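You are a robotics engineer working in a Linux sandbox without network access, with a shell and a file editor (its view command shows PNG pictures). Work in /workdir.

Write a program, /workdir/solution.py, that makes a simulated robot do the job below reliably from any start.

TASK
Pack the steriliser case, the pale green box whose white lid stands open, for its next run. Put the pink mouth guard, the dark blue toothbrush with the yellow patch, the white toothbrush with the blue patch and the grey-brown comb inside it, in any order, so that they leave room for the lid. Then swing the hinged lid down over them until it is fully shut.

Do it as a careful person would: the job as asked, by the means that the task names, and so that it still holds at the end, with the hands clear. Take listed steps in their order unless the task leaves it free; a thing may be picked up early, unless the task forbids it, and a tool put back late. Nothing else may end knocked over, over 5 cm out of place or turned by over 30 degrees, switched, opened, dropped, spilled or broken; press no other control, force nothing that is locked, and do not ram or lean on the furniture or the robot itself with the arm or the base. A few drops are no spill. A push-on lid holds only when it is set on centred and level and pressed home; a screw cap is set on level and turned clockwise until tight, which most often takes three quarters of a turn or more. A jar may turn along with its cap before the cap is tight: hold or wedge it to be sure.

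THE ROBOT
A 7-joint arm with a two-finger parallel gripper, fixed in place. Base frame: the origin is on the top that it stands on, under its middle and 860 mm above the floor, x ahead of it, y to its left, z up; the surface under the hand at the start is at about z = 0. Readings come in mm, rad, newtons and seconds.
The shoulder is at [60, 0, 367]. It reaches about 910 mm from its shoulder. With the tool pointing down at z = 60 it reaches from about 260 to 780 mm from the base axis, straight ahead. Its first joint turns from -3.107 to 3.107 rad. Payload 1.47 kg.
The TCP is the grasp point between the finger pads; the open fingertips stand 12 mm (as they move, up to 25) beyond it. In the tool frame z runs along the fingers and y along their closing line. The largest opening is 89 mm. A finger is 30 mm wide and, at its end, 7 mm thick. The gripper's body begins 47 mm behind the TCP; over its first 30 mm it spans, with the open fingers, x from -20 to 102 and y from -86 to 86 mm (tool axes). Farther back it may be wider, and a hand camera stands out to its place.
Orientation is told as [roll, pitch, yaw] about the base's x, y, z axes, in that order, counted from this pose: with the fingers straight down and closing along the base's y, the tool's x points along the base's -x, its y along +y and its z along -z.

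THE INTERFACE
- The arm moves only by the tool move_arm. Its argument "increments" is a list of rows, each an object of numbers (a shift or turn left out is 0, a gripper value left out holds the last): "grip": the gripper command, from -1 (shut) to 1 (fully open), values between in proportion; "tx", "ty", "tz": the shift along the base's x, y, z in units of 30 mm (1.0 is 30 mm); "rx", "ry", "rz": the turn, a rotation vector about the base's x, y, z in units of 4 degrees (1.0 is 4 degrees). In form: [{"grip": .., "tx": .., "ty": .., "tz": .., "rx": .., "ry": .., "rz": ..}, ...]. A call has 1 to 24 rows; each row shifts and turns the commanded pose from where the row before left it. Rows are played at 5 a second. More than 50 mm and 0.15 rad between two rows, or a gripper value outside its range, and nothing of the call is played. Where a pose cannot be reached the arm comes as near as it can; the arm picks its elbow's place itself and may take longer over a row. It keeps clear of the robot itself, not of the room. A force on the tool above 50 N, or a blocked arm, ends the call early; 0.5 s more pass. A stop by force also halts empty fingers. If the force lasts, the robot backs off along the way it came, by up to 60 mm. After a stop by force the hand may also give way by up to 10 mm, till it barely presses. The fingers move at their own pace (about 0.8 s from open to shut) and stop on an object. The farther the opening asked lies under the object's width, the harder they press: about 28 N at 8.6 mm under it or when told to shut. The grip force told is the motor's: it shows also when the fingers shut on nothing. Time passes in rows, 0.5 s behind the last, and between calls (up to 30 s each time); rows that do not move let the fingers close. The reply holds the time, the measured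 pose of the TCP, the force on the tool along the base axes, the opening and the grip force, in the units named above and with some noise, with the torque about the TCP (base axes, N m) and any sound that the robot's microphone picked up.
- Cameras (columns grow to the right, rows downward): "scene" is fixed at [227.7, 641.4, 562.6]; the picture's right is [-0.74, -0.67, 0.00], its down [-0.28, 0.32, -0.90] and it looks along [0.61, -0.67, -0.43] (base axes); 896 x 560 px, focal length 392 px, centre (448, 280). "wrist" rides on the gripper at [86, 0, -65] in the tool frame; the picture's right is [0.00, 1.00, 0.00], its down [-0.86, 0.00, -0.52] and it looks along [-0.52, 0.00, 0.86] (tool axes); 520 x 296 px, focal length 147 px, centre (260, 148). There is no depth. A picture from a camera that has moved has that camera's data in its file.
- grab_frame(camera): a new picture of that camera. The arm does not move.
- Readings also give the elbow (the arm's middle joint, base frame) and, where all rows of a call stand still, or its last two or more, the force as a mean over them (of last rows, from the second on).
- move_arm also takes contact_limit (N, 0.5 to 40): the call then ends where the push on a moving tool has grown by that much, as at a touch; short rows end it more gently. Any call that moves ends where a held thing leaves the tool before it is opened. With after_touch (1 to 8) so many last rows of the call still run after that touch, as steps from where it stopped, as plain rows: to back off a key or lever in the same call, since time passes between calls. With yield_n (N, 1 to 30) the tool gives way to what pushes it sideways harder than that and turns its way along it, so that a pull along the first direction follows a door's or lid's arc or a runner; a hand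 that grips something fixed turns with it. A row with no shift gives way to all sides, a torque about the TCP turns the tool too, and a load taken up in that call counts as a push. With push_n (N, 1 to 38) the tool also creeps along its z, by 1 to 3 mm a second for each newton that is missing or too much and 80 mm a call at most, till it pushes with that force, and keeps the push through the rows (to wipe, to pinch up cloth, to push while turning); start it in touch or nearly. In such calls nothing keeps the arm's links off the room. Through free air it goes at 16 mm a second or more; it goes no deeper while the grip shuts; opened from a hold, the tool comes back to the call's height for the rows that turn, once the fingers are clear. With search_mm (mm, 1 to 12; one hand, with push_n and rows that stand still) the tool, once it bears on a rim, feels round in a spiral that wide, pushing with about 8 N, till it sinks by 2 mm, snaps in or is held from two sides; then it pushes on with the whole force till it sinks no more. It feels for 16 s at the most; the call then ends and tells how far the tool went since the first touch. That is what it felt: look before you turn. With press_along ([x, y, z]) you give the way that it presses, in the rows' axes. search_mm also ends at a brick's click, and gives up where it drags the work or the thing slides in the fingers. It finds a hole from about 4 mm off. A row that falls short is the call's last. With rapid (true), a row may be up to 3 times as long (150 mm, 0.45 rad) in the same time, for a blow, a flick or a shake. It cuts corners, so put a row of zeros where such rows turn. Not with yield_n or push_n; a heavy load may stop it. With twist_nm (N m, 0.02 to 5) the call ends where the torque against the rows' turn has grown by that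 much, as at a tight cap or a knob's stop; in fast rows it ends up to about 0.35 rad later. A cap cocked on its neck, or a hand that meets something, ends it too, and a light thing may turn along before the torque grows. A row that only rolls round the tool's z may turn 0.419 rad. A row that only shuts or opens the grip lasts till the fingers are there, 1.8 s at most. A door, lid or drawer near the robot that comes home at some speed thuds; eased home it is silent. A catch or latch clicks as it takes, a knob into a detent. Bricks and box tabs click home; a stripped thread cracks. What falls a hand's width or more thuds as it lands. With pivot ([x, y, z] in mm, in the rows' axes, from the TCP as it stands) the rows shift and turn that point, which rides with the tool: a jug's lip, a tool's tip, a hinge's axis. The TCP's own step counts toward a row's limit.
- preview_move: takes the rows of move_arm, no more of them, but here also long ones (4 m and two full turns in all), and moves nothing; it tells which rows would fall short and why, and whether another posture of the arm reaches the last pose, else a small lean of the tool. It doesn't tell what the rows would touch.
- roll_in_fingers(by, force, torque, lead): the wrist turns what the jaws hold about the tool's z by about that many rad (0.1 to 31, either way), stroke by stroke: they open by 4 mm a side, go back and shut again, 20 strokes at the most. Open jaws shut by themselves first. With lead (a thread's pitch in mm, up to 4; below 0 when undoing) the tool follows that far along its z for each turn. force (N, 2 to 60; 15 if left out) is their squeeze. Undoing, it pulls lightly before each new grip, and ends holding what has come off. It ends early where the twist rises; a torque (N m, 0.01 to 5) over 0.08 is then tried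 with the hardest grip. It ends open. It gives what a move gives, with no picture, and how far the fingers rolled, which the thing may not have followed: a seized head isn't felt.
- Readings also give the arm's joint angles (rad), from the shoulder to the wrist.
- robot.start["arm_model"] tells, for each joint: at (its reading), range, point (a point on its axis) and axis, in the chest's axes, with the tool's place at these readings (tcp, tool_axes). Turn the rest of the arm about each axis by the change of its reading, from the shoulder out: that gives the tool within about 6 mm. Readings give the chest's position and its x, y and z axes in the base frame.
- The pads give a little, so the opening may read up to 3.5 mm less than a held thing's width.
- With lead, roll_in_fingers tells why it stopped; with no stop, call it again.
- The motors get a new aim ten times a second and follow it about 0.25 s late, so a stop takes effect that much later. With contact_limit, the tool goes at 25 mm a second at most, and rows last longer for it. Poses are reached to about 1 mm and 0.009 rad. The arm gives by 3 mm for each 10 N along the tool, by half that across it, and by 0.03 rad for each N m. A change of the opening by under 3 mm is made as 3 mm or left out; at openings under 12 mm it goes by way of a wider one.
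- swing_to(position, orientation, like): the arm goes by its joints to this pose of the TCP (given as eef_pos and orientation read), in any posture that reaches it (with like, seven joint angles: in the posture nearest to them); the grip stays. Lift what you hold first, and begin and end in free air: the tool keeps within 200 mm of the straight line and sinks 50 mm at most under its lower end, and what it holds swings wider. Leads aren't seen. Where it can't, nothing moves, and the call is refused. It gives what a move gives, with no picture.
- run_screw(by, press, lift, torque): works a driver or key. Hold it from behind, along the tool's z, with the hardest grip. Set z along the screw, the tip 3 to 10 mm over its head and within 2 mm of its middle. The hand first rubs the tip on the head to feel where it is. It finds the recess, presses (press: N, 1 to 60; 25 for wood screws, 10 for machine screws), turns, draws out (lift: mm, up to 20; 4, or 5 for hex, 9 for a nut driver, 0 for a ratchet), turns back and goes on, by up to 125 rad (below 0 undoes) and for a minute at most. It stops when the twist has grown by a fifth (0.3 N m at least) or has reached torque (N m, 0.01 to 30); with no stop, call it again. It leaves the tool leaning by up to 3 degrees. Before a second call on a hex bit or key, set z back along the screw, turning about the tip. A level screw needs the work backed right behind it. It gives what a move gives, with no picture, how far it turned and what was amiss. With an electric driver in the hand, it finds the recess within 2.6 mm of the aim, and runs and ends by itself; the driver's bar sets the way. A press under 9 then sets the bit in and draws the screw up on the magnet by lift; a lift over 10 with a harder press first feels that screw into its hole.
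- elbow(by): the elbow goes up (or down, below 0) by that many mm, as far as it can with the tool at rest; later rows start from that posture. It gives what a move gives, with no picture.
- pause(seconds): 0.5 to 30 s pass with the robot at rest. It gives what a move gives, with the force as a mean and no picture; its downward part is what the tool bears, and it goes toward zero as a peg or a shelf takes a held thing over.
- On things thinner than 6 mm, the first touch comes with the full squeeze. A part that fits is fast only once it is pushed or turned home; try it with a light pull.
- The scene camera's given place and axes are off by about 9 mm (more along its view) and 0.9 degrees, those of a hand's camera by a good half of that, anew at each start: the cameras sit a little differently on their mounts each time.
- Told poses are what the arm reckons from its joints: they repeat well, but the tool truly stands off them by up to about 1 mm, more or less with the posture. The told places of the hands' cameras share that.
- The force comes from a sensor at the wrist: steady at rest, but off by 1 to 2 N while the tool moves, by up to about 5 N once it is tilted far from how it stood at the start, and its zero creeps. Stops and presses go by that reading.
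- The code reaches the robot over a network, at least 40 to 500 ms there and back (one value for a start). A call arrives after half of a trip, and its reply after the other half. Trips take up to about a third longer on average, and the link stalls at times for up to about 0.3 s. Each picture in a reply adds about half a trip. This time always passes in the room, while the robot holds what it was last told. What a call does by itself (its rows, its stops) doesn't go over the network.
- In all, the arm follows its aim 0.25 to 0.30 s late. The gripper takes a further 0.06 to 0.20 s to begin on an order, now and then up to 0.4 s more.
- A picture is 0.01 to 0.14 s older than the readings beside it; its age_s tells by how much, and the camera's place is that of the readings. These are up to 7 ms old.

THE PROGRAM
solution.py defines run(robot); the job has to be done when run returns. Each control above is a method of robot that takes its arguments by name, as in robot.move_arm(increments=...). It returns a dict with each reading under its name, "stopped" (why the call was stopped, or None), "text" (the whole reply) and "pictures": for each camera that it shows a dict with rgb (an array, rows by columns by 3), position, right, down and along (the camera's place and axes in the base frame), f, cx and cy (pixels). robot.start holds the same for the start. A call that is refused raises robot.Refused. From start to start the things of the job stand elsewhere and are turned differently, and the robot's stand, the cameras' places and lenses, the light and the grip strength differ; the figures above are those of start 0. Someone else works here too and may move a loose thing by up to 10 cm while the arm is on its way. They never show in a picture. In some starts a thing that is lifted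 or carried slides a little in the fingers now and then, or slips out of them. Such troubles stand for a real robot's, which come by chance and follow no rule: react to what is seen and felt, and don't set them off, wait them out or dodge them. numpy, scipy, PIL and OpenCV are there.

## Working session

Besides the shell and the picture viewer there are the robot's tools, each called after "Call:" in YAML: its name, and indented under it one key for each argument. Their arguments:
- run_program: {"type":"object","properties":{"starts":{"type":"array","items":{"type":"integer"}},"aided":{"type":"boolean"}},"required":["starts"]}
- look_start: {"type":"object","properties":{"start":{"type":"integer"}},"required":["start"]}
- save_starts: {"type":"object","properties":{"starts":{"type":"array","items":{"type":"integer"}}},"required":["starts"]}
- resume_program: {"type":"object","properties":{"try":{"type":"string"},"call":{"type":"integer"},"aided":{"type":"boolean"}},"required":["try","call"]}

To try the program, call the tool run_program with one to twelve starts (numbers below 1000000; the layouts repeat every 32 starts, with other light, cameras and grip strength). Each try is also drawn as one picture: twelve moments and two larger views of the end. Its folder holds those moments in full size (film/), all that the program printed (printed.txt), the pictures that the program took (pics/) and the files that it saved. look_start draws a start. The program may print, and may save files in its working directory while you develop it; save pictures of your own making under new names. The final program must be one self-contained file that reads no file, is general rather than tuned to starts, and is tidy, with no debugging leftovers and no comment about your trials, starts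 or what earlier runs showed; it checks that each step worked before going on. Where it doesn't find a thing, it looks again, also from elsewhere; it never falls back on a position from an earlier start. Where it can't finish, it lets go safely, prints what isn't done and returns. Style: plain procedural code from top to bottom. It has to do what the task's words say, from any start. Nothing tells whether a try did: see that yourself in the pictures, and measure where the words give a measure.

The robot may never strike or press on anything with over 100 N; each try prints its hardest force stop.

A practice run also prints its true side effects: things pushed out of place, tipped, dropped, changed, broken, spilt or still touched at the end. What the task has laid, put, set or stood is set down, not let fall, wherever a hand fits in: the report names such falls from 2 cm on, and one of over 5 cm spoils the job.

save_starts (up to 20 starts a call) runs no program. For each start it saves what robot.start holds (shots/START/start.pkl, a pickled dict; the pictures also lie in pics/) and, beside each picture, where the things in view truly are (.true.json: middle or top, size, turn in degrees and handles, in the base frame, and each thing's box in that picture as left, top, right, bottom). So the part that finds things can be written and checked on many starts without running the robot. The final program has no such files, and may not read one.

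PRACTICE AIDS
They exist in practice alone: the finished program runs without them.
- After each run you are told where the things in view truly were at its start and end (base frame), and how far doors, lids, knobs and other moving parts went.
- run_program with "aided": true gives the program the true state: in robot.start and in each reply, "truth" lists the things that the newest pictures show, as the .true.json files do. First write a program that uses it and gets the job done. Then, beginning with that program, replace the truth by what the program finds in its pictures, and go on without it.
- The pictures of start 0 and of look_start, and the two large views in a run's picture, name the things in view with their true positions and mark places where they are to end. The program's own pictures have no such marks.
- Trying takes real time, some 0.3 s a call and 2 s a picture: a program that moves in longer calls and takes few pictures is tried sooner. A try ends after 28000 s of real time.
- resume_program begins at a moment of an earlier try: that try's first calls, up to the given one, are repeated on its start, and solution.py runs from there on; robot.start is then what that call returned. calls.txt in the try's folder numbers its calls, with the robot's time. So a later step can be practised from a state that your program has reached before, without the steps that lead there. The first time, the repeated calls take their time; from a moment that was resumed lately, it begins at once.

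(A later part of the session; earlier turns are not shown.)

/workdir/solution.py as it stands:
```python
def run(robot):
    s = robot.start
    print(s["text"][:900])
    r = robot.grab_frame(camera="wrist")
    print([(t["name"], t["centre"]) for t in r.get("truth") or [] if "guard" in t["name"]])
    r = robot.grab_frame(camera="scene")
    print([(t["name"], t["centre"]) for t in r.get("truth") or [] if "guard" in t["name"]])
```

Call:
resume_program:
  try: "041_start196"
  call: 110
  aided: true

```text
start 196: the program ran to its end; ended at 276 s after 2 calls; force stops 0; side effects: retainer is still touched; picture: runs/043_start196/film.png
truly, at the start (base frame, mm): mouth guard middle [264.0, 92.0, 6.0], turned 153.0 degrees; UV steriliser middle [474.0, -206.0, 35.0], turned -117.0 degrees; toothbrush middle [492.0, -49.0, 6.0], turned -92.0 degrees; toothbrush middle [459.0, 13.0, 6.0], turned -92.0 degrees; comb middle [654.0, 53.0, 3.0], turned 5.0 degrees; UV steriliser lid middle [547.0, -244.0, 145.0], turned to 100.1 degrees (shut 0.0, open 105.0); UV steriliser start button middle [394.0, -216.0, 35.0], slid to -0.0 (shut 0.0, open 3.0); nail lamp start button middle [180.0, -440.0, 94.0], slid to -0.0 (shut 0.0, open 3.0); make-up remover bottle middle [440.0, -550.0, 674.0], turned 180.0 degrees; red gel nail stand middle [250.0, -230.0, 13.0], turned 180.0 degrees; sonic fluid bottle middle [525.0, -550.0, 666.0], turned 173.0 degrees; nail lamp middle [180.0, -438.0, 46.0], turned 180.0 degrees
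truly, at the end (base frame, mm): mouth guard middle [420.0, -164.0, 92.0], turned -147.0 degrees; UV steriliser middle [474.0, -206.0, 35.0], turned -117.0 degrees; toothbrush middle [494.0, -213.0, 27.0], turned 158.0 degrees; toothbrush middle [464.0, -201.0, 30.0], turned -31.0 degrees; comb middle [469.0, -202.0, 21.0], turned 62.0 degrees; UV steriliser lid middle [548.0, -244.0, 145.0], turned to 100.4 degrees (shut 0.0, open 105.0); UV steriliser start button middle [394.0, -216.0, 35.0], slid to -0.0 (shut 0.0, open 3.0); UV steriliser cord middle [537.0, -274.0, 31.0]; red gel nail stand middle [250.0, -230.0, 13.0], turned 180.0 degrees; gold ring middle [620.0, -190.0, 3.0], turned 180.0 degrees; teal gel nail stand middle [150.0, -180.0, 13.0], turned 180.0 degrees; silver bangle middle [710.0, -250.0, 4.0], turned 180.0 degrees; nail drawer middle [580.0, -157.0, -187.0], slid to 0.0 (shut 0.0, open 400.0); ultrasonic bath start button middle [715.0, -333.0, 55.0], slid to -0.0 (shut 0.0, open 3.0); nail polish bottle middle [70.0, -270.0, 36.0], turned 180.0 degrees; nail lamp start button middle [180.0, -440.0, 94.0], slid to -0.0 (shut 0.0, open 3.0)
truly, parts that move: UV steriliser lid turns from 0 (shut) to 105 (open) degrees: 100.1 at the start, 100.1 to 100.4 on the way, 100.4 at the end; UV steriliser start button slides from 0 (shut) to 3 (open) mm: -0 at the start, -0 to -0 on the way, -0 at the end; nail lamp start button slides from 0 (shut) to 3 (open) mm: -0 at the start, -0 to -0 on the way, -0 at the end; nail drawer slides from 0 (shut) to 400 (open) mm: 0 at the start, 0 to 0 on the way, 0 at the end; ultrasonic bath start button slides from 0 (shut) to 3 (open) mm: -0 at the start, -0 to -0 on the way, -0 at the end
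clock: 274.4
eef_pos: [409.9, -148.9, 107.0]
orientation: [-0.002, 0.0, -0.998]
contact_force: [0.4, -0.3, 0.3]
torque: [0.03, 0.06, -0.01]
width: 60.1
grip_force: 27.7
joint angles: [-0.271, 0.194, -0.12, 2.576, 0.058, 0.377, -2.587]
elbow: [161.9, -35.0, 644.0]
joints allow a turn about the tool's z of: [6.283, -0.524]
chest position: [-0.2, -0.1, 367.0]
chest axes: [[1.0, 0.0, 0.0], [0.0, 1.0, 0.0], [0.0, 0.0, 1.0]]
[('mouth guard', [420.0, -164.0, 92.0])]
[('mouth guard', [420.0, -164.0, 92.0])]
```

```bash
cd /workdir && cp old/sol_041.py solution.py && md5sum solution.py
```

```text
47d714f1de9b3e66be308d7ee4a234c3  solution.py
```

Call:
run_program:
  starts: [203,204,205,206,207,208,209,210,211,212,213]

```text
start 203: the program ran to its end; ended at 339 s after 143 calls; force stops 0; side effects: none; picture: runs/044_start203/film.png
truly, at the start (base frame, mm): mouth guard middle [267.0, 84.0, 6.0], turned -34.0 degrees; UV steriliser middle [472.0, -302.0, 39.0], turned -85.0 degrees; toothbrush middle [542.0, -49.0, 6.0], turned -92.0 degrees; toothbrush middle [509.0, 13.0, 6.0], turned -92.0 degrees; comb middle [702.0, 8.0, 3.0], turned -91.0 degrees; UV steriliser lid middle [557.0, -291.0, 148.0], turned to 102.4 degrees (shut 0.0, open 105.0)
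truly, at the end (base frame, mm): UV steriliser middle [472.0, -301.0, 39.0], turned -86.0 degrees; UV steriliser lid middle [465.0, -300.0, 80.0], turned to -0.0 degrees (shut 0.0, open 105.0); UV steriliser cord middle [515.0, -384.0, 18.0]; UV steriliser plug middle [449.0, -480.0, 21.0], turned 168.0 degrees; nail lamp start button middle [230.0, -440.0, 94.0], slid to -0.0 (shut 0.0, open 3.0); red gel nail stand middle [300.0, -230.0, 13.0], turned 180.0 degrees; nail lamp middle [230.0, -438.0, 46.0], turned 180.0 degrees; brass hoop middle [660.0, -280.0, 3.0], turned 180.0 degrees; teal gel nail stand middle [200.0, -180.0, 13.0], turned 180.0 degrees; gold ring middle [670.0, -190.0, 3.0], turned 180.0 degrees; ultrasonic bath start button middle [765.0, -333.0, 55.0], slid to -0.0 (shut 0.0, open 3.0); nail polish bottle middle [120.0, -270.0, 36.0], turned 180.0 degrees; ultrasonic bath lid middle [800.0, -423.0, 114.0], turned to -0.0 degrees (shut 0.0, open 105.0); nail polish bottle middle [100.0, -210.0, 36.0], turned -160.0 degrees; silver bangle middle [760.0, -250.0, 4.0], turned 180.0 degrees; ultrasonic bath middle [800.0, -419.0, 55.0], turned 180.0 degrees
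truly, parts that move: UV steriliser lid turns from 0 (shut) to 105 (open) degrees: 102.4 at the start, -0 to 104 on the way, -0 at the end; ultrasonic bath start button slides from 0 (shut) to 3 (open) mm: -0 at the start, -0 to -0 on the way, -0 at the end; nail lamp start button slides from 0 (shut) to 3 (open) mm: -0 at the start, -0 to -0 on the way, -0 at the end; ultrasonic bath lid turns from 0 (shut) to 105 (open) degrees: -0 at the start, -0 to -0 on the way, -0 at the end; nail drawer slides from 0 (shut) to 400 (open) mm: 0 at the start, 0 to 0 on the way, 0 at the end; battery drawer slides from 0 (shut) to 400 (open) mm: 0 at the start, 0 to 0 on the way, 0 at the end; wax warmer dial turns from 0 (shut) to 240 (open) degrees: 0 at the start, 0 to 0 on the way, 0 at the end; UV steriliser start button slides from 0 (shut) to 3 (open) mm: -0 at the start, -0 to -0 on the way, -0 at the end
The case is packed and its lid is shut.

start 204: the program ran to its end; ended at 316 s after 137 calls; force stops 0; side effects: uv box plug tipped; picture: runs/044_start204/film.png
truly, at the start (base frame, mm): mouth guard middle [258.0, 164.0, 6.0], turned -173.0 degrees; UV steriliser middle [458.0, 109.0, 38.0], turned 127.0 degrees; toothbrush middle [383.0, 314.0, 6.0], turned -47.0 degrees; toothbrush middle [315.0, 334.0, 6.0], turned -47.0 degrees; comb middle [361.0, 463.0, 3.0], turned -42.0 degrees; UV steriliser lid middle [387.0, 58.0, 147.0], turned to 103.7 degrees (shut 0.0, open 105.0); UV steriliser start button middle [484.0, 185.0, 37.0], slid to -0.0 (shut 0.0, open 3.0)
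truly, at the end (base frame, mm): UV steriliser middle [456.0, 109.0, 38.0], turned 129.0 degrees; UV steriliser lid middle [461.0, 114.0, 79.0], turned to -0.0 degrees (shut 0.0, open 105.0); UV steriliser cord middle [446.0, 30.0, 17.0]; UV steriliser plug middle [371.0, -11.0, 29.0], turned -70.0 degrees; brass hoop middle [629.0, 233.0, 3.0], turned -135.0 degrees; red gel nail stand middle [339.0, 14.0, 13.0], turned -135.0 degrees; gold ring middle [573.0, 304.0, 3.0], turned -135.0 degrees; ultrasonic bath start button middle [741.0, 270.0, 55.0], slid to -0.0 (shut 0.0, open 3.0); nail lamp start button middle [438.0, -184.0, 94.0], slid to -0.0 (shut 0.0, open 3.0); silver bangle middle [679.0, 325.0, 4.0], turned -135.0 degrees; ultrasonic bath lid middle [829.0, 231.0, 114.0], turned to -0.0 degrees (shut 0.0, open 105.0); nail lamp middle [437.0, -182.0, 46.0], turned -135.0 degrees; teal gel nail stand middle [233.0, -21.0, 13.0], turned -135.0 degrees; ultrasonic bath middle [826.0, 235.0, 55.0], turned -135.0 degrees; water jug middle [643.0, 474.0, 73.0], turned 115.0 degrees; nail polish bottle middle [240.0, -141.0, 36.0], turned -135.0 degrees
truly, parts that move: UV steriliser lid turns from 0 (shut) to 105 (open) degrees: 103.7 at the start, -0 to 105 on the way, -0 at the end; UV steriliser start button slides from 0 (shut) to 3 (open) mm: -0 at the start, -0 to -0 on the way, -0 at the end; ultrasonic bath start button slides from 0 (shut) to 3 (open) mm: -0 at the start, -0 to -0 on the way, -0 at the end; ultrasonic bath lid turns from 0 (shut) to 105 (open) degrees: -0 at the start, -0 to -0 on the way, -0 at the end; nail lamp start button slides from 0 (shut) to 3 (open) mm: -0 at the start, -0 to -0 on the way, -0 at the end
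The case is packed and its lid is shut.

start 205: the program ran to its end; ended at 391 s after 166 calls; force stops 0; side effects: none; picture: runs/044_start205/film.png
truly, at the start (base frame, mm): mouth guard middle [269.0, -27.0, 6.0], turned 18.0 degrees; UV steriliser middle [551.0, -322.0, 35.0], turned 169.0 degrees; toothbrush middle [592.0, -49.0, 6.0], turned -92.0 degrees; toothbrush middle [559.0, 13.0, 6.0], turned -92.0 degrees; comb middle [451.0, 94.0, 3.0], turned 14.0 degrees; UV steriliser lid middle [536.0, -404.0, 145.0], turned to 100.1 degrees (shut 0.0, open 105.0); nail lamp start button middle [280.0, -440.0, 94.0], slid to -0.0 (shut 0.0, open 3.0); UV steriliser start button middle [519.0, -248.0, 35.0], slid to -0.0 (shut 0.0, open 3.0); red gel nail stand middle [350.0, -230.0, 13.0], turned 180.0 degrees; nail lamp middle [280.0, -438.0, 46.0], turned 180.0 degrees; teal gel nail stand middle [250.0, -180.0, 13.0], turned 180.0 degrees; nail polish bottle middle [170.0, -270.0, 36.0], turned 180.0 degrees; UV steriliser plug middle [500.0, -470.0, 22.0], turned -180.0 degrees; nail polish bottle middle [150.0, -210.0, 36.0], turned -160.0 degrees; sun lotion bottle middle [455.0, -550.0, 681.0], turned -173.0 degrees; make-up remover bottle middle [540.0, -550.0, 674.0], turned 180.0 degrees
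truly, at the end (base frame, mm): UV steriliser middle [550.0, -326.0, 35.0], turned 170.0 degrees; UV steriliser lid middle [551.0, -320.0, 76.0], turned to -0.0 degrees (shut 0.0, open 105.0); UV steriliser start button middle [518.0, -252.0, 35.0], slid to -0.0 (shut 0.0, open 3.0); UV steriliser cord middle [517.0, -417.0, 44.0]; brass hoop middle [710.0, -280.0, 3.0], turned 180.0 degrees; UV steriliser plug middle [500.0, -470.0, 22.0], turned 180.0 degrees; gold ring middle [720.0, -190.0, 3.0], turned 180.0 degrees; red gel nail stand middle [350.0, -230.0, 13.0], turned 180.0 degrees; ultrasonic bath lid middle [850.0, -423.0, 114.0], turned to -0.0 degrees (shut 0.0, open 105.0); nail lamp start button middle [280.0, -440.0, 94.0], slid to -0.0 (shut 0.0, open 3.0); silver bangle middle [810.0, -250.0, 4.0], turned 180.0 degrees; nail lamp middle [280.0, -438.0, 46.0], turned 180.0 degrees; ultrasonic bath middle [850.0, -419.0, 55.0], turned 180.0 degrees; teal gel nail stand middle [250.0, -180.0, 13.0], turned 180.0 degrees; water jug middle [890.0, -120.0, 73.0], turned 70.0 degrees
truly, parts that move: UV steriliser lid turns from 0 (shut) to 105 (open) degrees: 100.1 at the start, -0 to 105 on the way, -0 at the end; nail lamp start button slides from 0 (shut) to 3 (open) mm: -0 at the start, -0 to -0 on the way, -0 at the end; UV steriliser start button slides from 0 (shut) to 3 (open) mm: -0 at the start, -0 to -0 on the way, -0 at the end; ultrasonic bath lid turns from 0 (shut) to 105 (open) degrees: -0 at the start, -0 to -0 on the way, -0 at the end; nail drawer slides from 0 (shut) to 400 (open) mm: 0 at the start, 0 to 0 on the way, 0 at the end; wax warmer dial turns from 0 (shut) to 240 (open) degrees: 0 at the start, 0 to 0 on the way, 0 at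 the end; battery drawer slides from 0 (shut) to 400 (open) mm: 0 at the start, 0 to 0 on the way, 0 at the end
The blue toothbrush slipped out of the fingers.
The case is packed and its lid is shut.

start 206: the program ran to its end; ended at 316 s after 151 calls; force stops 0; side effects: none; picture: runs/044_start206/film.png
truly, at the start (base frame, mm): mouth guard middle [315.0, -22.0, 6.0], turned 69.0 degrees; UV steriliser middle [562.0, -221.0, 35.0], turned -172.0 degrees; toothbrush middle [592.0, -49.0, 6.0], turned -92.0 degrees; toothbrush middle [559.0, 13.0, 6.0], turned -92.0 degrees; comb middle [419.0, 80.0, 3.0], turned -22.0 degrees; UV steriliser lid middle [574.0, -303.0, 145.0], turned to 100.0 degrees (shut 0.0, open 105.0)
truly, at the end (base frame, mm): UV steriliser middle [563.0, -224.0, 35.0], turned -172.0 degrees; UV steriliser lid middle [562.0, -218.0, 76.0], turned to -0.0 degrees (shut 0.0, open 105.0); UV steriliser start button middle [509.0, -164.0, 35.0], slid to -0.0 (shut 0.0, open 3.0); gold ring middle [720.0, -190.0, 3.0], turned 180.0 degrees; UV steriliser cord middle [541.0, -366.0, 16.0]; brass hoop middle [710.0, -280.0, 3.0], turned 180.0 degrees; red gel nail stand middle [350.0, -230.0, 13.0], turned 180.0 degrees; silver bangle middle [810.0, -250.0, 4.0], turned 180.0 degrees; UV steriliser plug middle [500.0, -471.0, 22.0], turned -180.0 degrees; water jug middle [890.0, -120.0, 73.0], turned 70.0 degrees; teal gel nail stand middle [250.0, -180.0, 13.0], turned 180.0 degrees; ultrasonic bath lid middle [850.0, -423.0, 114.0], turned to -0.0 degrees (shut 0.0, open 105.0); ultrasonic bath middle [850.0, -419.0, 55.0], turned 180.0 degrees; nail lamp middle [280.0, -438.0, 46.0], turned 180.0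 degrees
truly, parts that move: UV steriliser lid turns from 0 (shut) to 105 (open) degrees: 100 at the start, -0 to 100.3 on the way, -0 at the end; nail lamp start button slides from 0 (shut) to 3 (open) mm: -0 at the start, -0 to -0 on the way, -0 at the end; ultrasonic bath lid turns from 0 (shut) to 105 (open) degrees: -0 at the start, -0 to -0 on the way, -0 at the end; nail drawer slides from 0 (shut) to 400 (open) mm: 0 at the start, 0 to 0 on the way, 0 at the end; UV steriliser start button slides from 0 (shut) to 3 (open) mm: -0 at the start, -0 to -0 on the way, -0 at the end; wax warmer dial turns from 0 (shut) to 240 (open) degrees: 0 at the start, 0 to 0 on the way, 0 at the end; battery drawer slides from 0 (shut) to 400 (open) mm: 0 at the start, 0 to 0 on the way, 0 at the end
The case is packed and its lid is shut.

start 207: the program ran to its end; ended at 386 s after 152 calls; force stops 0; side effects: none; picture: runs/044_start207/film.png
truly, at the start (base frame, mm): mouth guard middle [261.0, -27.0, 6.0], turned 134.0 degrees; UV steriliser middle [539.0, -349.0, 35.0], turned 179.0 degrees; toothbrush middle [592.0, -49.0, 6.0], turned -92.0 degrees; toothbrush middle [559.0, 13.0, 6.0], turned -92.0 degrees; comb middle [505.0, 95.0, 3.0], turned -4.0 degrees; UV steriliser lid middle [537.0, -432.0, 145.0], turned to 100.1 degrees (shut 0.0, open 105.0); red gel nail stand middle [350.0, -230.0, 13.0], turned 180.0 degrees; UV steriliser start button middle [495.0, -281.0, 35.0], slid to -0.0 (shut 0.0, open 3.0); teal gel nail stand middle [250.0, -180.0, 13.0], turned 180.0 degrees
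truly, at the end (base frame, mm): UV steriliser middle [539.0, -353.0, 35.0], turned 179.0 degrees; UV steriliser lid middle [539.0, -346.0, 76.0], turned to -0.0 degrees (shut 0.0, open 105.0); UV steriliser start button middle [496.0, -285.0, 35.0], slid to -0.0 (shut 0.0, open 3.0); UV steriliser plug middle [499.0, -473.0, 21.0], turned 178.0 degrees; UV steriliser cord middle [514.0, -451.0, 11.0]; brass hoop middle [710.0, -280.0, 3.0], turned 180.0 degrees; red gel nail stand middle [350.0, -230.0, 13.0], turned 180.0 degrees; nail lamp start button middle [280.0, -440.0, 94.0], slid to -0.0 (shut 0.0, open 3.0); gold ring middle [720.0, -190.0, 3.0], turned 180.0 degrees; ultrasonic bath start button middle [815.0, -333.0, 55.0], slid to -0.0 (shut 0.0, open 3.0); ultrasonic bath lid middle [850.0, -423.0, 114.0], turned to -0.0 degrees (shut 0.0, open 105.0); nail lamp middle [280.0, -438.0, 46.0], turned 180.0 degrees; silver bangle middle [810.0, -250.0, 4.0], turned 180.0 degrees; ultrasonic bath middle [850.0, -419.0, 55.0], turned 180.0 degrees; teal gel nail stand middle [250.0, -180.0, 13.0], turned 180.0 degrees; ultrasonic bath plug middle [800.0, -614.0, 130.0], turned 180.0 degrees
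truly, parts that move: UV steriliser lid turns from 0 (shut) to 105 (open) degrees: 100.1 at the start, -0 to 105 on the way, -0 at the end; UV steriliser start button slides from 0 (shut) to 3 (open) mm: -0 at the start, -0 to -0 on the way, -0 at the end; nail lamp start button slides from 0 (shut) to 3 (open) mm: -0 at the start, -0 to -0 on the way, -0 at the end; ultrasonic bath start button slides from 0 (shut) to 3 (open) mm: -0 at the start, -0 to -0 on the way, -0 at the end; ultrasonic bath lid turns from 0 (shut) to 105 (open) degrees: -0 at the start, -0 to -0 on the way, -0 at the end; nail drawer slides from 0 (shut) to 400 (open) mm: 0 at the start, 0 to 0 on the way, 0 at the end; wax warmer dial turns from 0 (shut) to 240 (open) degrees: 0 at the start, 0 to 0 on the way, 0 at the end; battery drawer slides from 0 (shut) to 400 (open) mm: 0 at the start, 0 to 0 on the way, 0 at the end
The case is packed and its lid is shut.

start 208: the program ran to its end; ended at 364 s after 153 calls; force stops 0; side effects: none; picture: runs/044_start208/film.png
truly, at the start (base frame, mm): mouth guard middle [208.0, 327.0, 6.0], turned 110.0 degrees; UV steriliser middle [481.0, 69.0, 39.0], turned 126.0 degrees; toothbrush middle [383.0, 314.0, 6.0], turned -47.0 degrees; toothbrush middle [315.0, 334.0, 6.0], turned -47.0 degrees; comb middle [492.0, 347.0, 3.0], turned -139.0 degrees; UV steriliser lid middle [411.0, 17.0, 144.0], turned to 98.5 degrees (shut 0.0, open 105.0); sun lotion bottle middle [640.0, -138.0, 681.0], turned -128.0 degrees; nail lamp start button middle [438.0, -184.0, 94.0], slid to -0.0 (shut 0.0, open 3.0); make-up remover bottle middle [700.0, -78.0, 674.0], turned -135.0 degrees; face wash bottle middle [446.0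, -332.0, 659.0], turned -135.0 degrees; nail lamp middle [437.0, -182.0, 46.0], turned -135.0 degrees; sonic fluid bottle middle [760.0, -18.0, 666.0], turned -142.0 degrees; UV steriliser cord middle [516.0, 23.0, 19.0]; nail lamp plug middle [526.0, -342.0, 130.0], turned -135.0 degrees; UV steriliser plug middle [613.0, -45.0, 22.0], turned -134.0 degrees; UV steriliser start button middle [509.0, 144.0, 43.0], slid to -0.0 (shut 0.0, open 3.0)
truly, at the end (base frame, mm): UV steriliser middle [482.0, 70.0, 38.0], turned 126.0 degrees; UV steriliser lid middle [487.0, 75.0, 79.0], turned to -0.0 degrees (shut 0.0, open 105.0); UV steriliser cord middle [517.0, 24.0, 20.0]; UV steriliser plug middle [612.0, -43.0, 21.0], turned -135.0 degrees; brass hoop middle [629.0, 233.0, 3.0], turned -135.0 degrees; red gel nail stand middle [339.0, 14.0, 13.0], turned -135.0 degrees; nail lamp start button middle [438.0, -184.0, 94.0], slid to -0.0 (shut 0.0, open 3.0); gold ring middle [573.0, 304.0, 3.0], turned -135.0 degrees; ultrasonic bath start button middle [741.0, 270.0, 55.0], slid to -0.0 (shut 0.0, open 3.0); nail lamp middle [437.0, -182.0, 46.0], turned -135.0 degrees; ultrasonic bath lid middle [829.0, 231.0, 114.0], turned to -0.0 degrees (shut 0.0, open 105.0); silver bangle middle [679.0, 325.0, 4.0], turned -135.0 degrees; teal gel nail stand middle [233.0, -21.0, 13.0], turned -135.0 degrees; ultrasonic bath middle [826.0, 235.0, 55.0], turned -135.0 degrees; ultrasonic bath plug middle [929.0, 61.0, 130.0], turned -135.0 degrees; nail polish bottle middle [240.0, -141.0, 36.0], turned -135.0 degrees
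truly, parts that move: UV steriliser lid turns from 0 (shut) to 105 (open) degrees: 98.5 at the start, -0 to 100.4 on the way, -0 at the end; nail lamp start button slides from 0 (shut) to 3 (open) mm: -0 at the start, -0 to -0 on the way, -0 at the end; UV steriliser start button slides from 0 (shut) to 3 (open) mm: -0 at the start, -0 to -0 on the way, -0 at the end; wax warmer dial turns from 0 (shut) to 240 (open) degrees: 0 at the start, 0 to 0 on the way, 0 at the end; ultrasonic bath start button slides from 0 (shut) to 3 (open) mm: -0 at the start, -0 to -0 on the way, -0 at the end; ultrasonic bath lid turns from 0 (shut) to 105 (open) degrees: -0 at the start, -0 to -0 on the way, -0 at the end
The case is packed and its lid is shut.

start 209: the program ran to its end; ended at 387 s after 175 calls; force stops 0; side effects: none; picture: runs/044_start209/film.png
truly, at the start (base frame, mm): mouth guard middle [301.0, 177.0, 6.0], turned 74.0 degrees; UV steriliser middle [481.0, 156.0, 35.0], turned -135.0 degrees; toothbrush middle [383.0, 314.0, 6.0], turned -47.0 degrees; toothbrush middle [315.0, 334.0, 6.0], turned -47.0 degrees; comb middle [494.0, 346.0, 3.0], turned 34.0 degrees; UV steriliser lid middle [539.0, 97.0, 145.0], turned to 100.1 degrees (shut 0.0, open 105.0); UV steriliser start button middle [402.0, 171.0, 35.0], slid to -0.0 (shut 0.0, open 3.0)
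truly, at the end (base frame, mm): UV steriliser middle [483.0, 154.0, 35.0], turned -135.0 degrees; UV steriliser lid middle [478.0, 159.0, 76.0], turned to -0.0 degrees (shut 0.0, open 105.0); UV steriliser start button middle [403.0, 170.0, 35.0], slid to -0.0 (shut 0.0, open 3.0); UV steriliser cord middle [573.0, 46.0, 16.0]; gold ring middle [573.0, 304.0, 3.0], turned -135.0 degrees; brass hoop middle [629.0, 233.0, 3.0], turned -135.0 degrees; red gel nail stand middle [339.0, 14.0, 13.0], turned -135.0 degrees; ultrasonic bath start button middle [741.0, 270.0, 55.0], slid to -0.0 (shut 0.0, open 3.0); UV steriliser plug middle [616.0, -50.0, 22.0], turned -135.0 degrees; silver bangle middle [679.0, 325.0, 4.0], turned -135.0 degrees; water jug middle [643.0, 474.0, 73.0], turned 115.0 degrees; teal gel nail stand middle [233.0, -21.0, 13.0], turned -135.0 degrees; ultrasonic bath lid middle [829.0, 231.0, 114.0], turned to -0.0 degrees (shut 0.0, open 105.0); nail lamp middle [437.0, -182.0, 46.0], turned -135.0 degrees; ultrasonic bath middle [826.0, 234.0, 55.0], turned -135.0 degrees
truly, parts that move: UV steriliser lid turns from 0 (shut) to 105 (open) degrees: 100.1 at the start, -0 to 102.3 on the way, -0 at the end; UV steriliser start button slides from 0 (shut) to 3 (open) mm: -0 at the start, -0 to -0 on the way, -0 at the end; ultrasonic bath start button slides from 0 (shut) to 3 (open) mm: -0 at the start, -0 to -0 on the way, -0 at the end; nail lamp start button slides from 0 (shut) to 3 (open) mm: -0 at the start, -0 to -0 on the way, -0 at the end; ultrasonic bath lid turns from 0 (shut) to 105 (open) degrees: -0 at the start, -0 to -0 on the way, -0 at the end
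The mouth guard slipped out of the fingers.
The case is packed and its lid is shut.

start 210: the program ran to its end; ended at 336 s after 137 calls; force stops 0; side effects: none; picture: runs/044_start210/film.png
truly, at the start (base frame, mm): mouth guard middle [255.0, 42.0, 6.0], turned 73.0 degrees; UV steriliser middle [469.0, -274.0, 35.0], turned -86.0 degrees; toothbrush middle [493.0, -49.0, 6.0], turned -92.0 degrees; toothbrush middle [459.0, 14.0, 6.0], turned -92.0 degrees; comb middle [372.0, 117.0, 3.0], turned 14.0 degrees; UV steriliser lid middle [551.0, -268.0, 145.0], turned to 100.1 degrees (shut 0.0, open 105.0); sun lotion bottle middle [355.0, -550.0, 681.0], turned -173.0 degrees; make-up remover bottle middle [440.0, -550.0, 674.0], turned -180.0 degrees; sonic fluid bottle middle [525.0, -550.0, 666.0], turned 173.0 degrees; nail lamp start button middle [180.0, -440.0, 94.0], slid to -0.0 (shut 0.0, open 3.0); UV steriliser start button middle [406.0, -324.0, 35.0], slid to -0.0 (shut 0.0, open 3.0); nail lamp middle [180.0, -438.0, 46.0], turned -180.0 degrees; foot bath bottle middle [610.0, -550.0, 681.0], turned -173.0 degrees; sonic fluid lid middle [525.0, -550.0, 746.0], turned to -0.0 degrees (shut 0.0, open 130.0); red gel nail stand middle [250.0, -230.0, 13.0], turned -180.0 degrees
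truly, at the end (base frame, mm): UV steriliser middle [470.0, -274.0, 35.0], turned -85.0 degrees; UV steriliser lid middle [463.0, -275.0, 76.0], turned to -0.0 degrees (shut 0.0, open 105.0); UV steriliser cord middle [564.0, -310.0, 26.0]; UV steriliser plug middle [577.0, -353.0, 22.0], turned 180.0 degrees; red gel nail stand middle [250.0, -230.0, 13.0], turned -180.0 degrees; brass hoop middle [610.0, -280.0, 3.0], turned -180.0 degrees; gold ring middle [620.0, -190.0, 3.0], turned -180.0 degrees; nail lamp start button middle [180.0, -440.0, 94.0], slid to -0.0 (shut 0.0, open 3.0); ultrasonic bath start button middle [715.0, -333.0, 55.0], slid to -0.0 (shut 0.0, open 3.0); nail lamp middle [180.0, -438.0, 46.0], turned -180.0 degrees; ultrasonic bath lid middle [750.0, -423.0, 114.0], turned to -0.0 degrees (shut 0.0, open 105.0); silver bangle middle [710.0, -250.0, 4.0], turned 180.0 degrees; teal gel nail stand middle [150.0, -180.0, 13.0], turned -180.0 degrees; ultrasonic bath middle [750.0, -419.0, 55.0], turned -180.0 degrees; nail polish bottle middle [70.0, -270.0, 36.0], turned -180.0 degrees; water jug middle [790.0, -120.0, 73.0], turned 70.0 degrees
truly, parts that move: UV steriliser lid turns from 0 (shut) to 105 (open) degrees: 100.1 at the start, -0 to 100.4 on the way, -0 at the end; nail lamp start button slides from 0 (shut) to 3 (open) mm: -0 at the start, -0 to -0 on the way, -0 at the end; UV steriliser start button slides from 0 (shut) to 3 (open) mm: -0 at the start, -0 to -0 on the way, -0 at the end; sonic fluid lid turns from 0 (shut) to 130 (open) degrees: -0 at the start, -0 to -0 on the way, -0 at the end; ultrasonic bath start button slides from 0 (shut) to 3 (open) mm: -0 at the start, -0 to -0 on the way, -0 at the end; wax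 warmer dial turns from 0 (shut) to 240 (open) degrees: 0 at the start, 0 to 0 on the way, 0 at the end; ultrasonic bath lid turns from 0 (shut) to 105 (open) degrees: -0 at the start, -0 to -0 on the way, -0 at the end; nail drawer slides from 0 (shut) to 400 (open) mm: 0 at the start, 0 to 0 on the way, 0 at the end
The case is packed and its lid is shut.

start 211: the program ran to its end; ended at 333 s after 151 calls; force stops 0; side effects: none; picture: runs/044_start211/film.png
truly, at the start (base frame, mm): mouth guard middle [227.0, 226.0, 6.0], turned 156.0 degrees; UV steriliser middle [530.0, 132.0, 35.0], turned 144.0 degrees; toothbrush middle [383.0, 314.0, 6.0], turned -47.0 degrees; toothbrush middle [315.0, 334.0, 6.0], turned -47.0 degrees; comb middle [218.0, 367.0, 3.0], turned -65.0 degrees; UV steriliser lid middle [482.0, 64.0, 145.0], turned to 100.1 degrees (shut 0.0, open 105.0); sun lotion bottle middle [640.0, -138.0, 681.0], turned -128.0 degrees; face wash bottle middle [446.0, -332.0, 659.0], turned -135.0 degrees; make-up remover bottle middle [700.0, -78.0, 674.0], turned -135.0 degrees; nail lamp start button middle [438.0, -184.0, 94.0], slid to -0.0 (shut 0.0, open 3.0); nail lamp middle [437.0, -182.0, 46.0], turned -135.0 degrees; sonic fluid bottle middle [760.0, -18.0, 666.0], turned -142.0 degrees; red gel nail stand middle [339.0, 14.0, 13.0], turned -135.0 degrees
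truly, at the end (base frame, mm): UV steriliser middle [530.0, 132.0, 35.0], turned 144.0 degrees; UV steriliser lid middle [534.0, 137.0, 76.0], turned to -0.0 degrees (shut 0.0, open 105.0); UV steriliser start button middle [533.0, 212.0, 35.0], slid to -0.0 (shut 0.0, open 3.0); brass hoop middle [629.0, 233.0, 3.0], turned -135.0 degrees; UV steriliser cord middle [516.0, 21.0, 18.0]; gold ring middle [573.0, 304.0, 3.0], turned -135.0 degrees; ultrasonic bath start button middle [741.0, 270.0, 55.0], slid to -0.0 (shut 0.0, open 3.0); ultrasonic bath lid middle [829.0, 231.0, 114.0], turned to -0.0 degrees (shut 0.0, open 105.0); UV steriliser plug middle [615.0, -49.0, 22.0], turned -135.0 degrees; silver bangle middle [679.0, 325.0, 4.0], turned -135.0 degrees; ultrasonic bath middle [826.0, 235.0, 55.0], turned -135.0 degrees; red gel nail stand middle [339.0, 14.0, 13.0], turned -135.0 degrees; water jug middle [643.0, 474.0, 73.0], turned 115.0 degrees; ultrasonic bath plug middle [929.0, 61.0, 130.0], turned -135.0 degrees; nail lamp start button middle [438.0, -184.0, 94.0], slid to -0.0 (shut 0.0, open 3.0); nail lamp middle [437.0, -182.0, 46.0], turned -135.0 degrees
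truly, parts that move: UV steriliser lid turns from 0 (shut) to 105 (open) degrees: 100.1 at the start, -0 to 100.3 on the way, -0 at the end; nail lamp start button slides from 0 (shut) to 3 (open) mm: -0 at the start, -0 to -0 on the way, -0 at the end; UV steriliser start button slides from 0 (shut) to 3 (open) mm: -0 at the start, -0 to -0 on the way, -0 at the end; wax warmer dial turns from 0 (shut) to 240 (open) degrees: 0 at the start, 0 to 0 on the way, 0 at the end; ultrasonic bath start button slides from 0 (shut) to 3 (open) mm: -0 at the start, -0 to -0 on the way, -0 at the end; ultrasonic bath lid turns from 0 (shut) to 105 (open) degrees: -0 at the start, -0 to -0 on the way, -0 at the end
The case is packed and its lid is shut.

start 212: the program ran to its end; ended at 401 s after 165 calls; force stops 0; side effects: none; picture: runs/044_start212/film.png
truly, at the start (base frame, mm): mouth guard middle [136.0, 260.0, 6.0], turned 175.0 degrees; UV steriliser middle [475.0, 88.0, 35.0], turned -113.0 degrees; toothbrush middle [348.0, 278.0, 6.0], turned -47.0 degrees; toothbrush middle [280.0, 299.0, 6.0], turned -47.0 degrees; comb middle [389.0, 512.0, 3.0], turned 175.0 degrees; UV steriliser lid middle [551.0, 55.0, 145.0], turned to 100.0 degrees (shut 0.0, open 105.0)
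truly, at the end (base frame, mm): UV steriliser middle [477.0, 87.0, 35.0], turned -113.0 degrees; UV steriliser lid middle [471.0, 89.0, 76.0], turned to -0.0 degrees (shut 0.0, open 105.0); UV steriliser cord middle [543.0, -1.0, 16.0]; red gel nail stand middle [304.0, -21.0, 13.0], turned -135.0 degrees; brass hoop middle [594.0, 198.0, 3.0], turned -135.0 degrees; gold ring middle [537.0, 269.0, 3.0], turned -135.0 degrees; UV steriliser plug middle [580.0, -85.0, 22.0], turned -135.0 degrees; nail lamp start button middle [403.0, -219.0, 94.0], slid to -0.0 (shut 0.0, open 3.0); ultrasonic bath start button middle [706.0, 235.0, 55.0], slid to -0.0 (shut 0.0, open 3.0); silver bangle middle [643.0, 290.0, 4.0], turned -135.0 degrees; teal gel nail stand middle [198.0, -57.0, 13.0], turned -135.0 degrees; nail lamp middle [402.0, -218.0, 46.0], turned -135.0 degrees; ultrasonic bath lid middle [794.0, 196.0, 114.0], turned to -0.0 degrees (shut 0.0, open 105.0); water jug middle [608.0, 439.0, 73.0], turned 115.0 degrees; ultrasonic bath middle [791.0, 199.0, 55.0], turned -135.0 degrees; nail polish bottle middle [205.0, -177.0, 36.0], turned -135.0 degrees
truly, parts that move: UV steriliser lid turns from 0 (shut) to 105 (open) degrees: 100 at the start, -0 to 100.3 on the way, -0 at the end; UV steriliser start button slides from 0 (shut) to 3 (open) mm: -0 at the start, -0 to -0 on the way, -0 at the end; ultrasonic bath start button slides from 0 (shut) to 3 (open) mm: -0 at the start, -0 to -0 on the way, -0 at the end; ultrasonic bath lid turns from 0 (shut) to 105 (open) degrees: -0 at the start, -0 to -0 on the way, -0 at the end; nail lamp start button slides from 0 (shut) to 3 (open) mm: -0 at the start, -0 to -0 on the way, -0 at the end
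The case is packed and its lid is shut.

start 213: the program ran to its end; ended at 637 s after 235 calls; force stops 0; side effects: none; picture: runs/044_start213/film.png
truly, at the start (base frame, mm): mouth guard middle [526.0, 236.0, 6.0], turned 56.0 degrees; UV steriliser middle [542.0, 90.0, 35.0], turned -135.0 degrees; toothbrush middle [383.0, 314.0, 6.0], turned -47.0 degrees; toothbrush middle [315.0, 334.0, 6.0], turned -47.0 degrees; comb middle [157.0, 318.0, 3.0], turned 111.0 degrees; UV steriliser lid middle [601.0, 31.0, 145.0], turned to 100.1 degrees (shut 0.0, open 105.0); UV steriliser start button middle [463.0, 106.0, 35.0], slid to -0.0 (shut 0.0, open 3.0); red gel nail stand middle [339.0, 14.0, 13.0], turned -135.0 degrees; nail lamp start button middle [438.0, -184.0, 94.0], slid to -0.0 (shut 0.0, open 3.0); teal gel nail stand middle [233.0, -21.0, 13.0], turned -135.0 degrees; nail lamp middle [437.0, -182.0, 46.0], turned -135.0 degrees; UV steriliser plug middle [615.0, -49.0, 22.0], turned -135.0 degrees; nail polish bottle middle [240.0, -141.0, 36.0], turned -135.0 degrees; nail polish bottle middle [184.0, -113.0, 36.0], turned -115.0 degrees
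truly, at the end (base frame, mm): UV steriliser middle [550.0, 81.0, 35.0], turned -140.0 degrees; UV steriliser lid middle [546.0, 86.0, 76.0], turned to -0.0 degrees (shut 0.0, open 105.0); UV steriliser start button middle [473.0, 103.0, 35.0], slid to -0.0 (shut 0.0, open 3.0); UV steriliser cord middle [594.0, -3.0, 46.0]; UV steriliser plug middle [616.0, -50.0, 21.0], turned -132.0 degrees; brass hoop middle [629.0, 233.0, 3.0], turned -135.0 degrees; gold ring middle [573.0, 304.0, 3.0], turned -135.0 degrees; red gel nail stand middle [339.0, 14.0, 13.0], turned -135.0 degrees; ultrasonic bath start button middle [741.0, 270.0, 55.0], slid to -0.0 (shut 0.0, open 3.0); nail lamp start button middle [438.0, -184.0, 94.0], slid to -0.0 (shut 0.0, open 3.0); ultrasonic bath lid middle [829.0, 231.0, 114.0], turned to -0.0 degrees (shut 0.0, open 105.0); silver bangle middle [679.0, 325.0, 4.0], turned -135.0 degrees; nail lamp middle [437.0, -182.0, 46.0], turned -135.0 degrees; ultrasonic bath middle [826.0, 235.0, 55.0], turned -135.0 degrees; teal gel nail stand middle [233.0, -21.0, 13.0], turned -135.0 degrees; water jug middle [643.0, 474.0, 73.0], turned 115.0 degrees
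truly, parts that move: UV steriliser lid turns from 0 (shut) to 105 (open) degrees: 100.1 at the start, -0 to 105 on the way, -0 at the end; UV steriliser start button slides from 0 (shut) to 3 (open) mm: -0 at the start, -0 to -0 on the way, -0 at the end; nail lamp start button slides from 0 (shut) to 3 (open) mm: -0 at the start, -0 to -0 on the way, -0 at the end; ultrasonic bath start button slides from 0 (shut) to 3 (open) mm: -0 at the start, -0 to -0 on the way, -0 at the end; ultrasonic bath lid turns from 0 (shut) to 105 (open) degrees: -0 at the start, -0 to -0 on the way, -0 at the end
The comb slipped out of the fingers.
The case is packed and its lid is shut.
```

```bash
cd /workdir; cat last2.py
```

```text
import sys, glob
from PIL import Image, ImageDraw
runs = sorted(glob.glob('runs/%s_start*' % sys.argv[1]))
M = Image.new('RGB', (4 * 390, 3 * 420))
for i, r in enumerate(runs):
    f = sorted(glob.glob(r + '/pics/*_wrist.png'))[-1]
    im = Image.open(f).convert('RGB').crop((175, 5, 345, 188)).resize((390, 420), Image.LANCZOS)
    ImageDraw.Draw(im).text((3, 3), r[-3:], fill=(255, 255, 0))
    M.paste(im, (i % 4 * 390, i // 4 * 420))
M.save('v/m.jpg', quality=92)
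```

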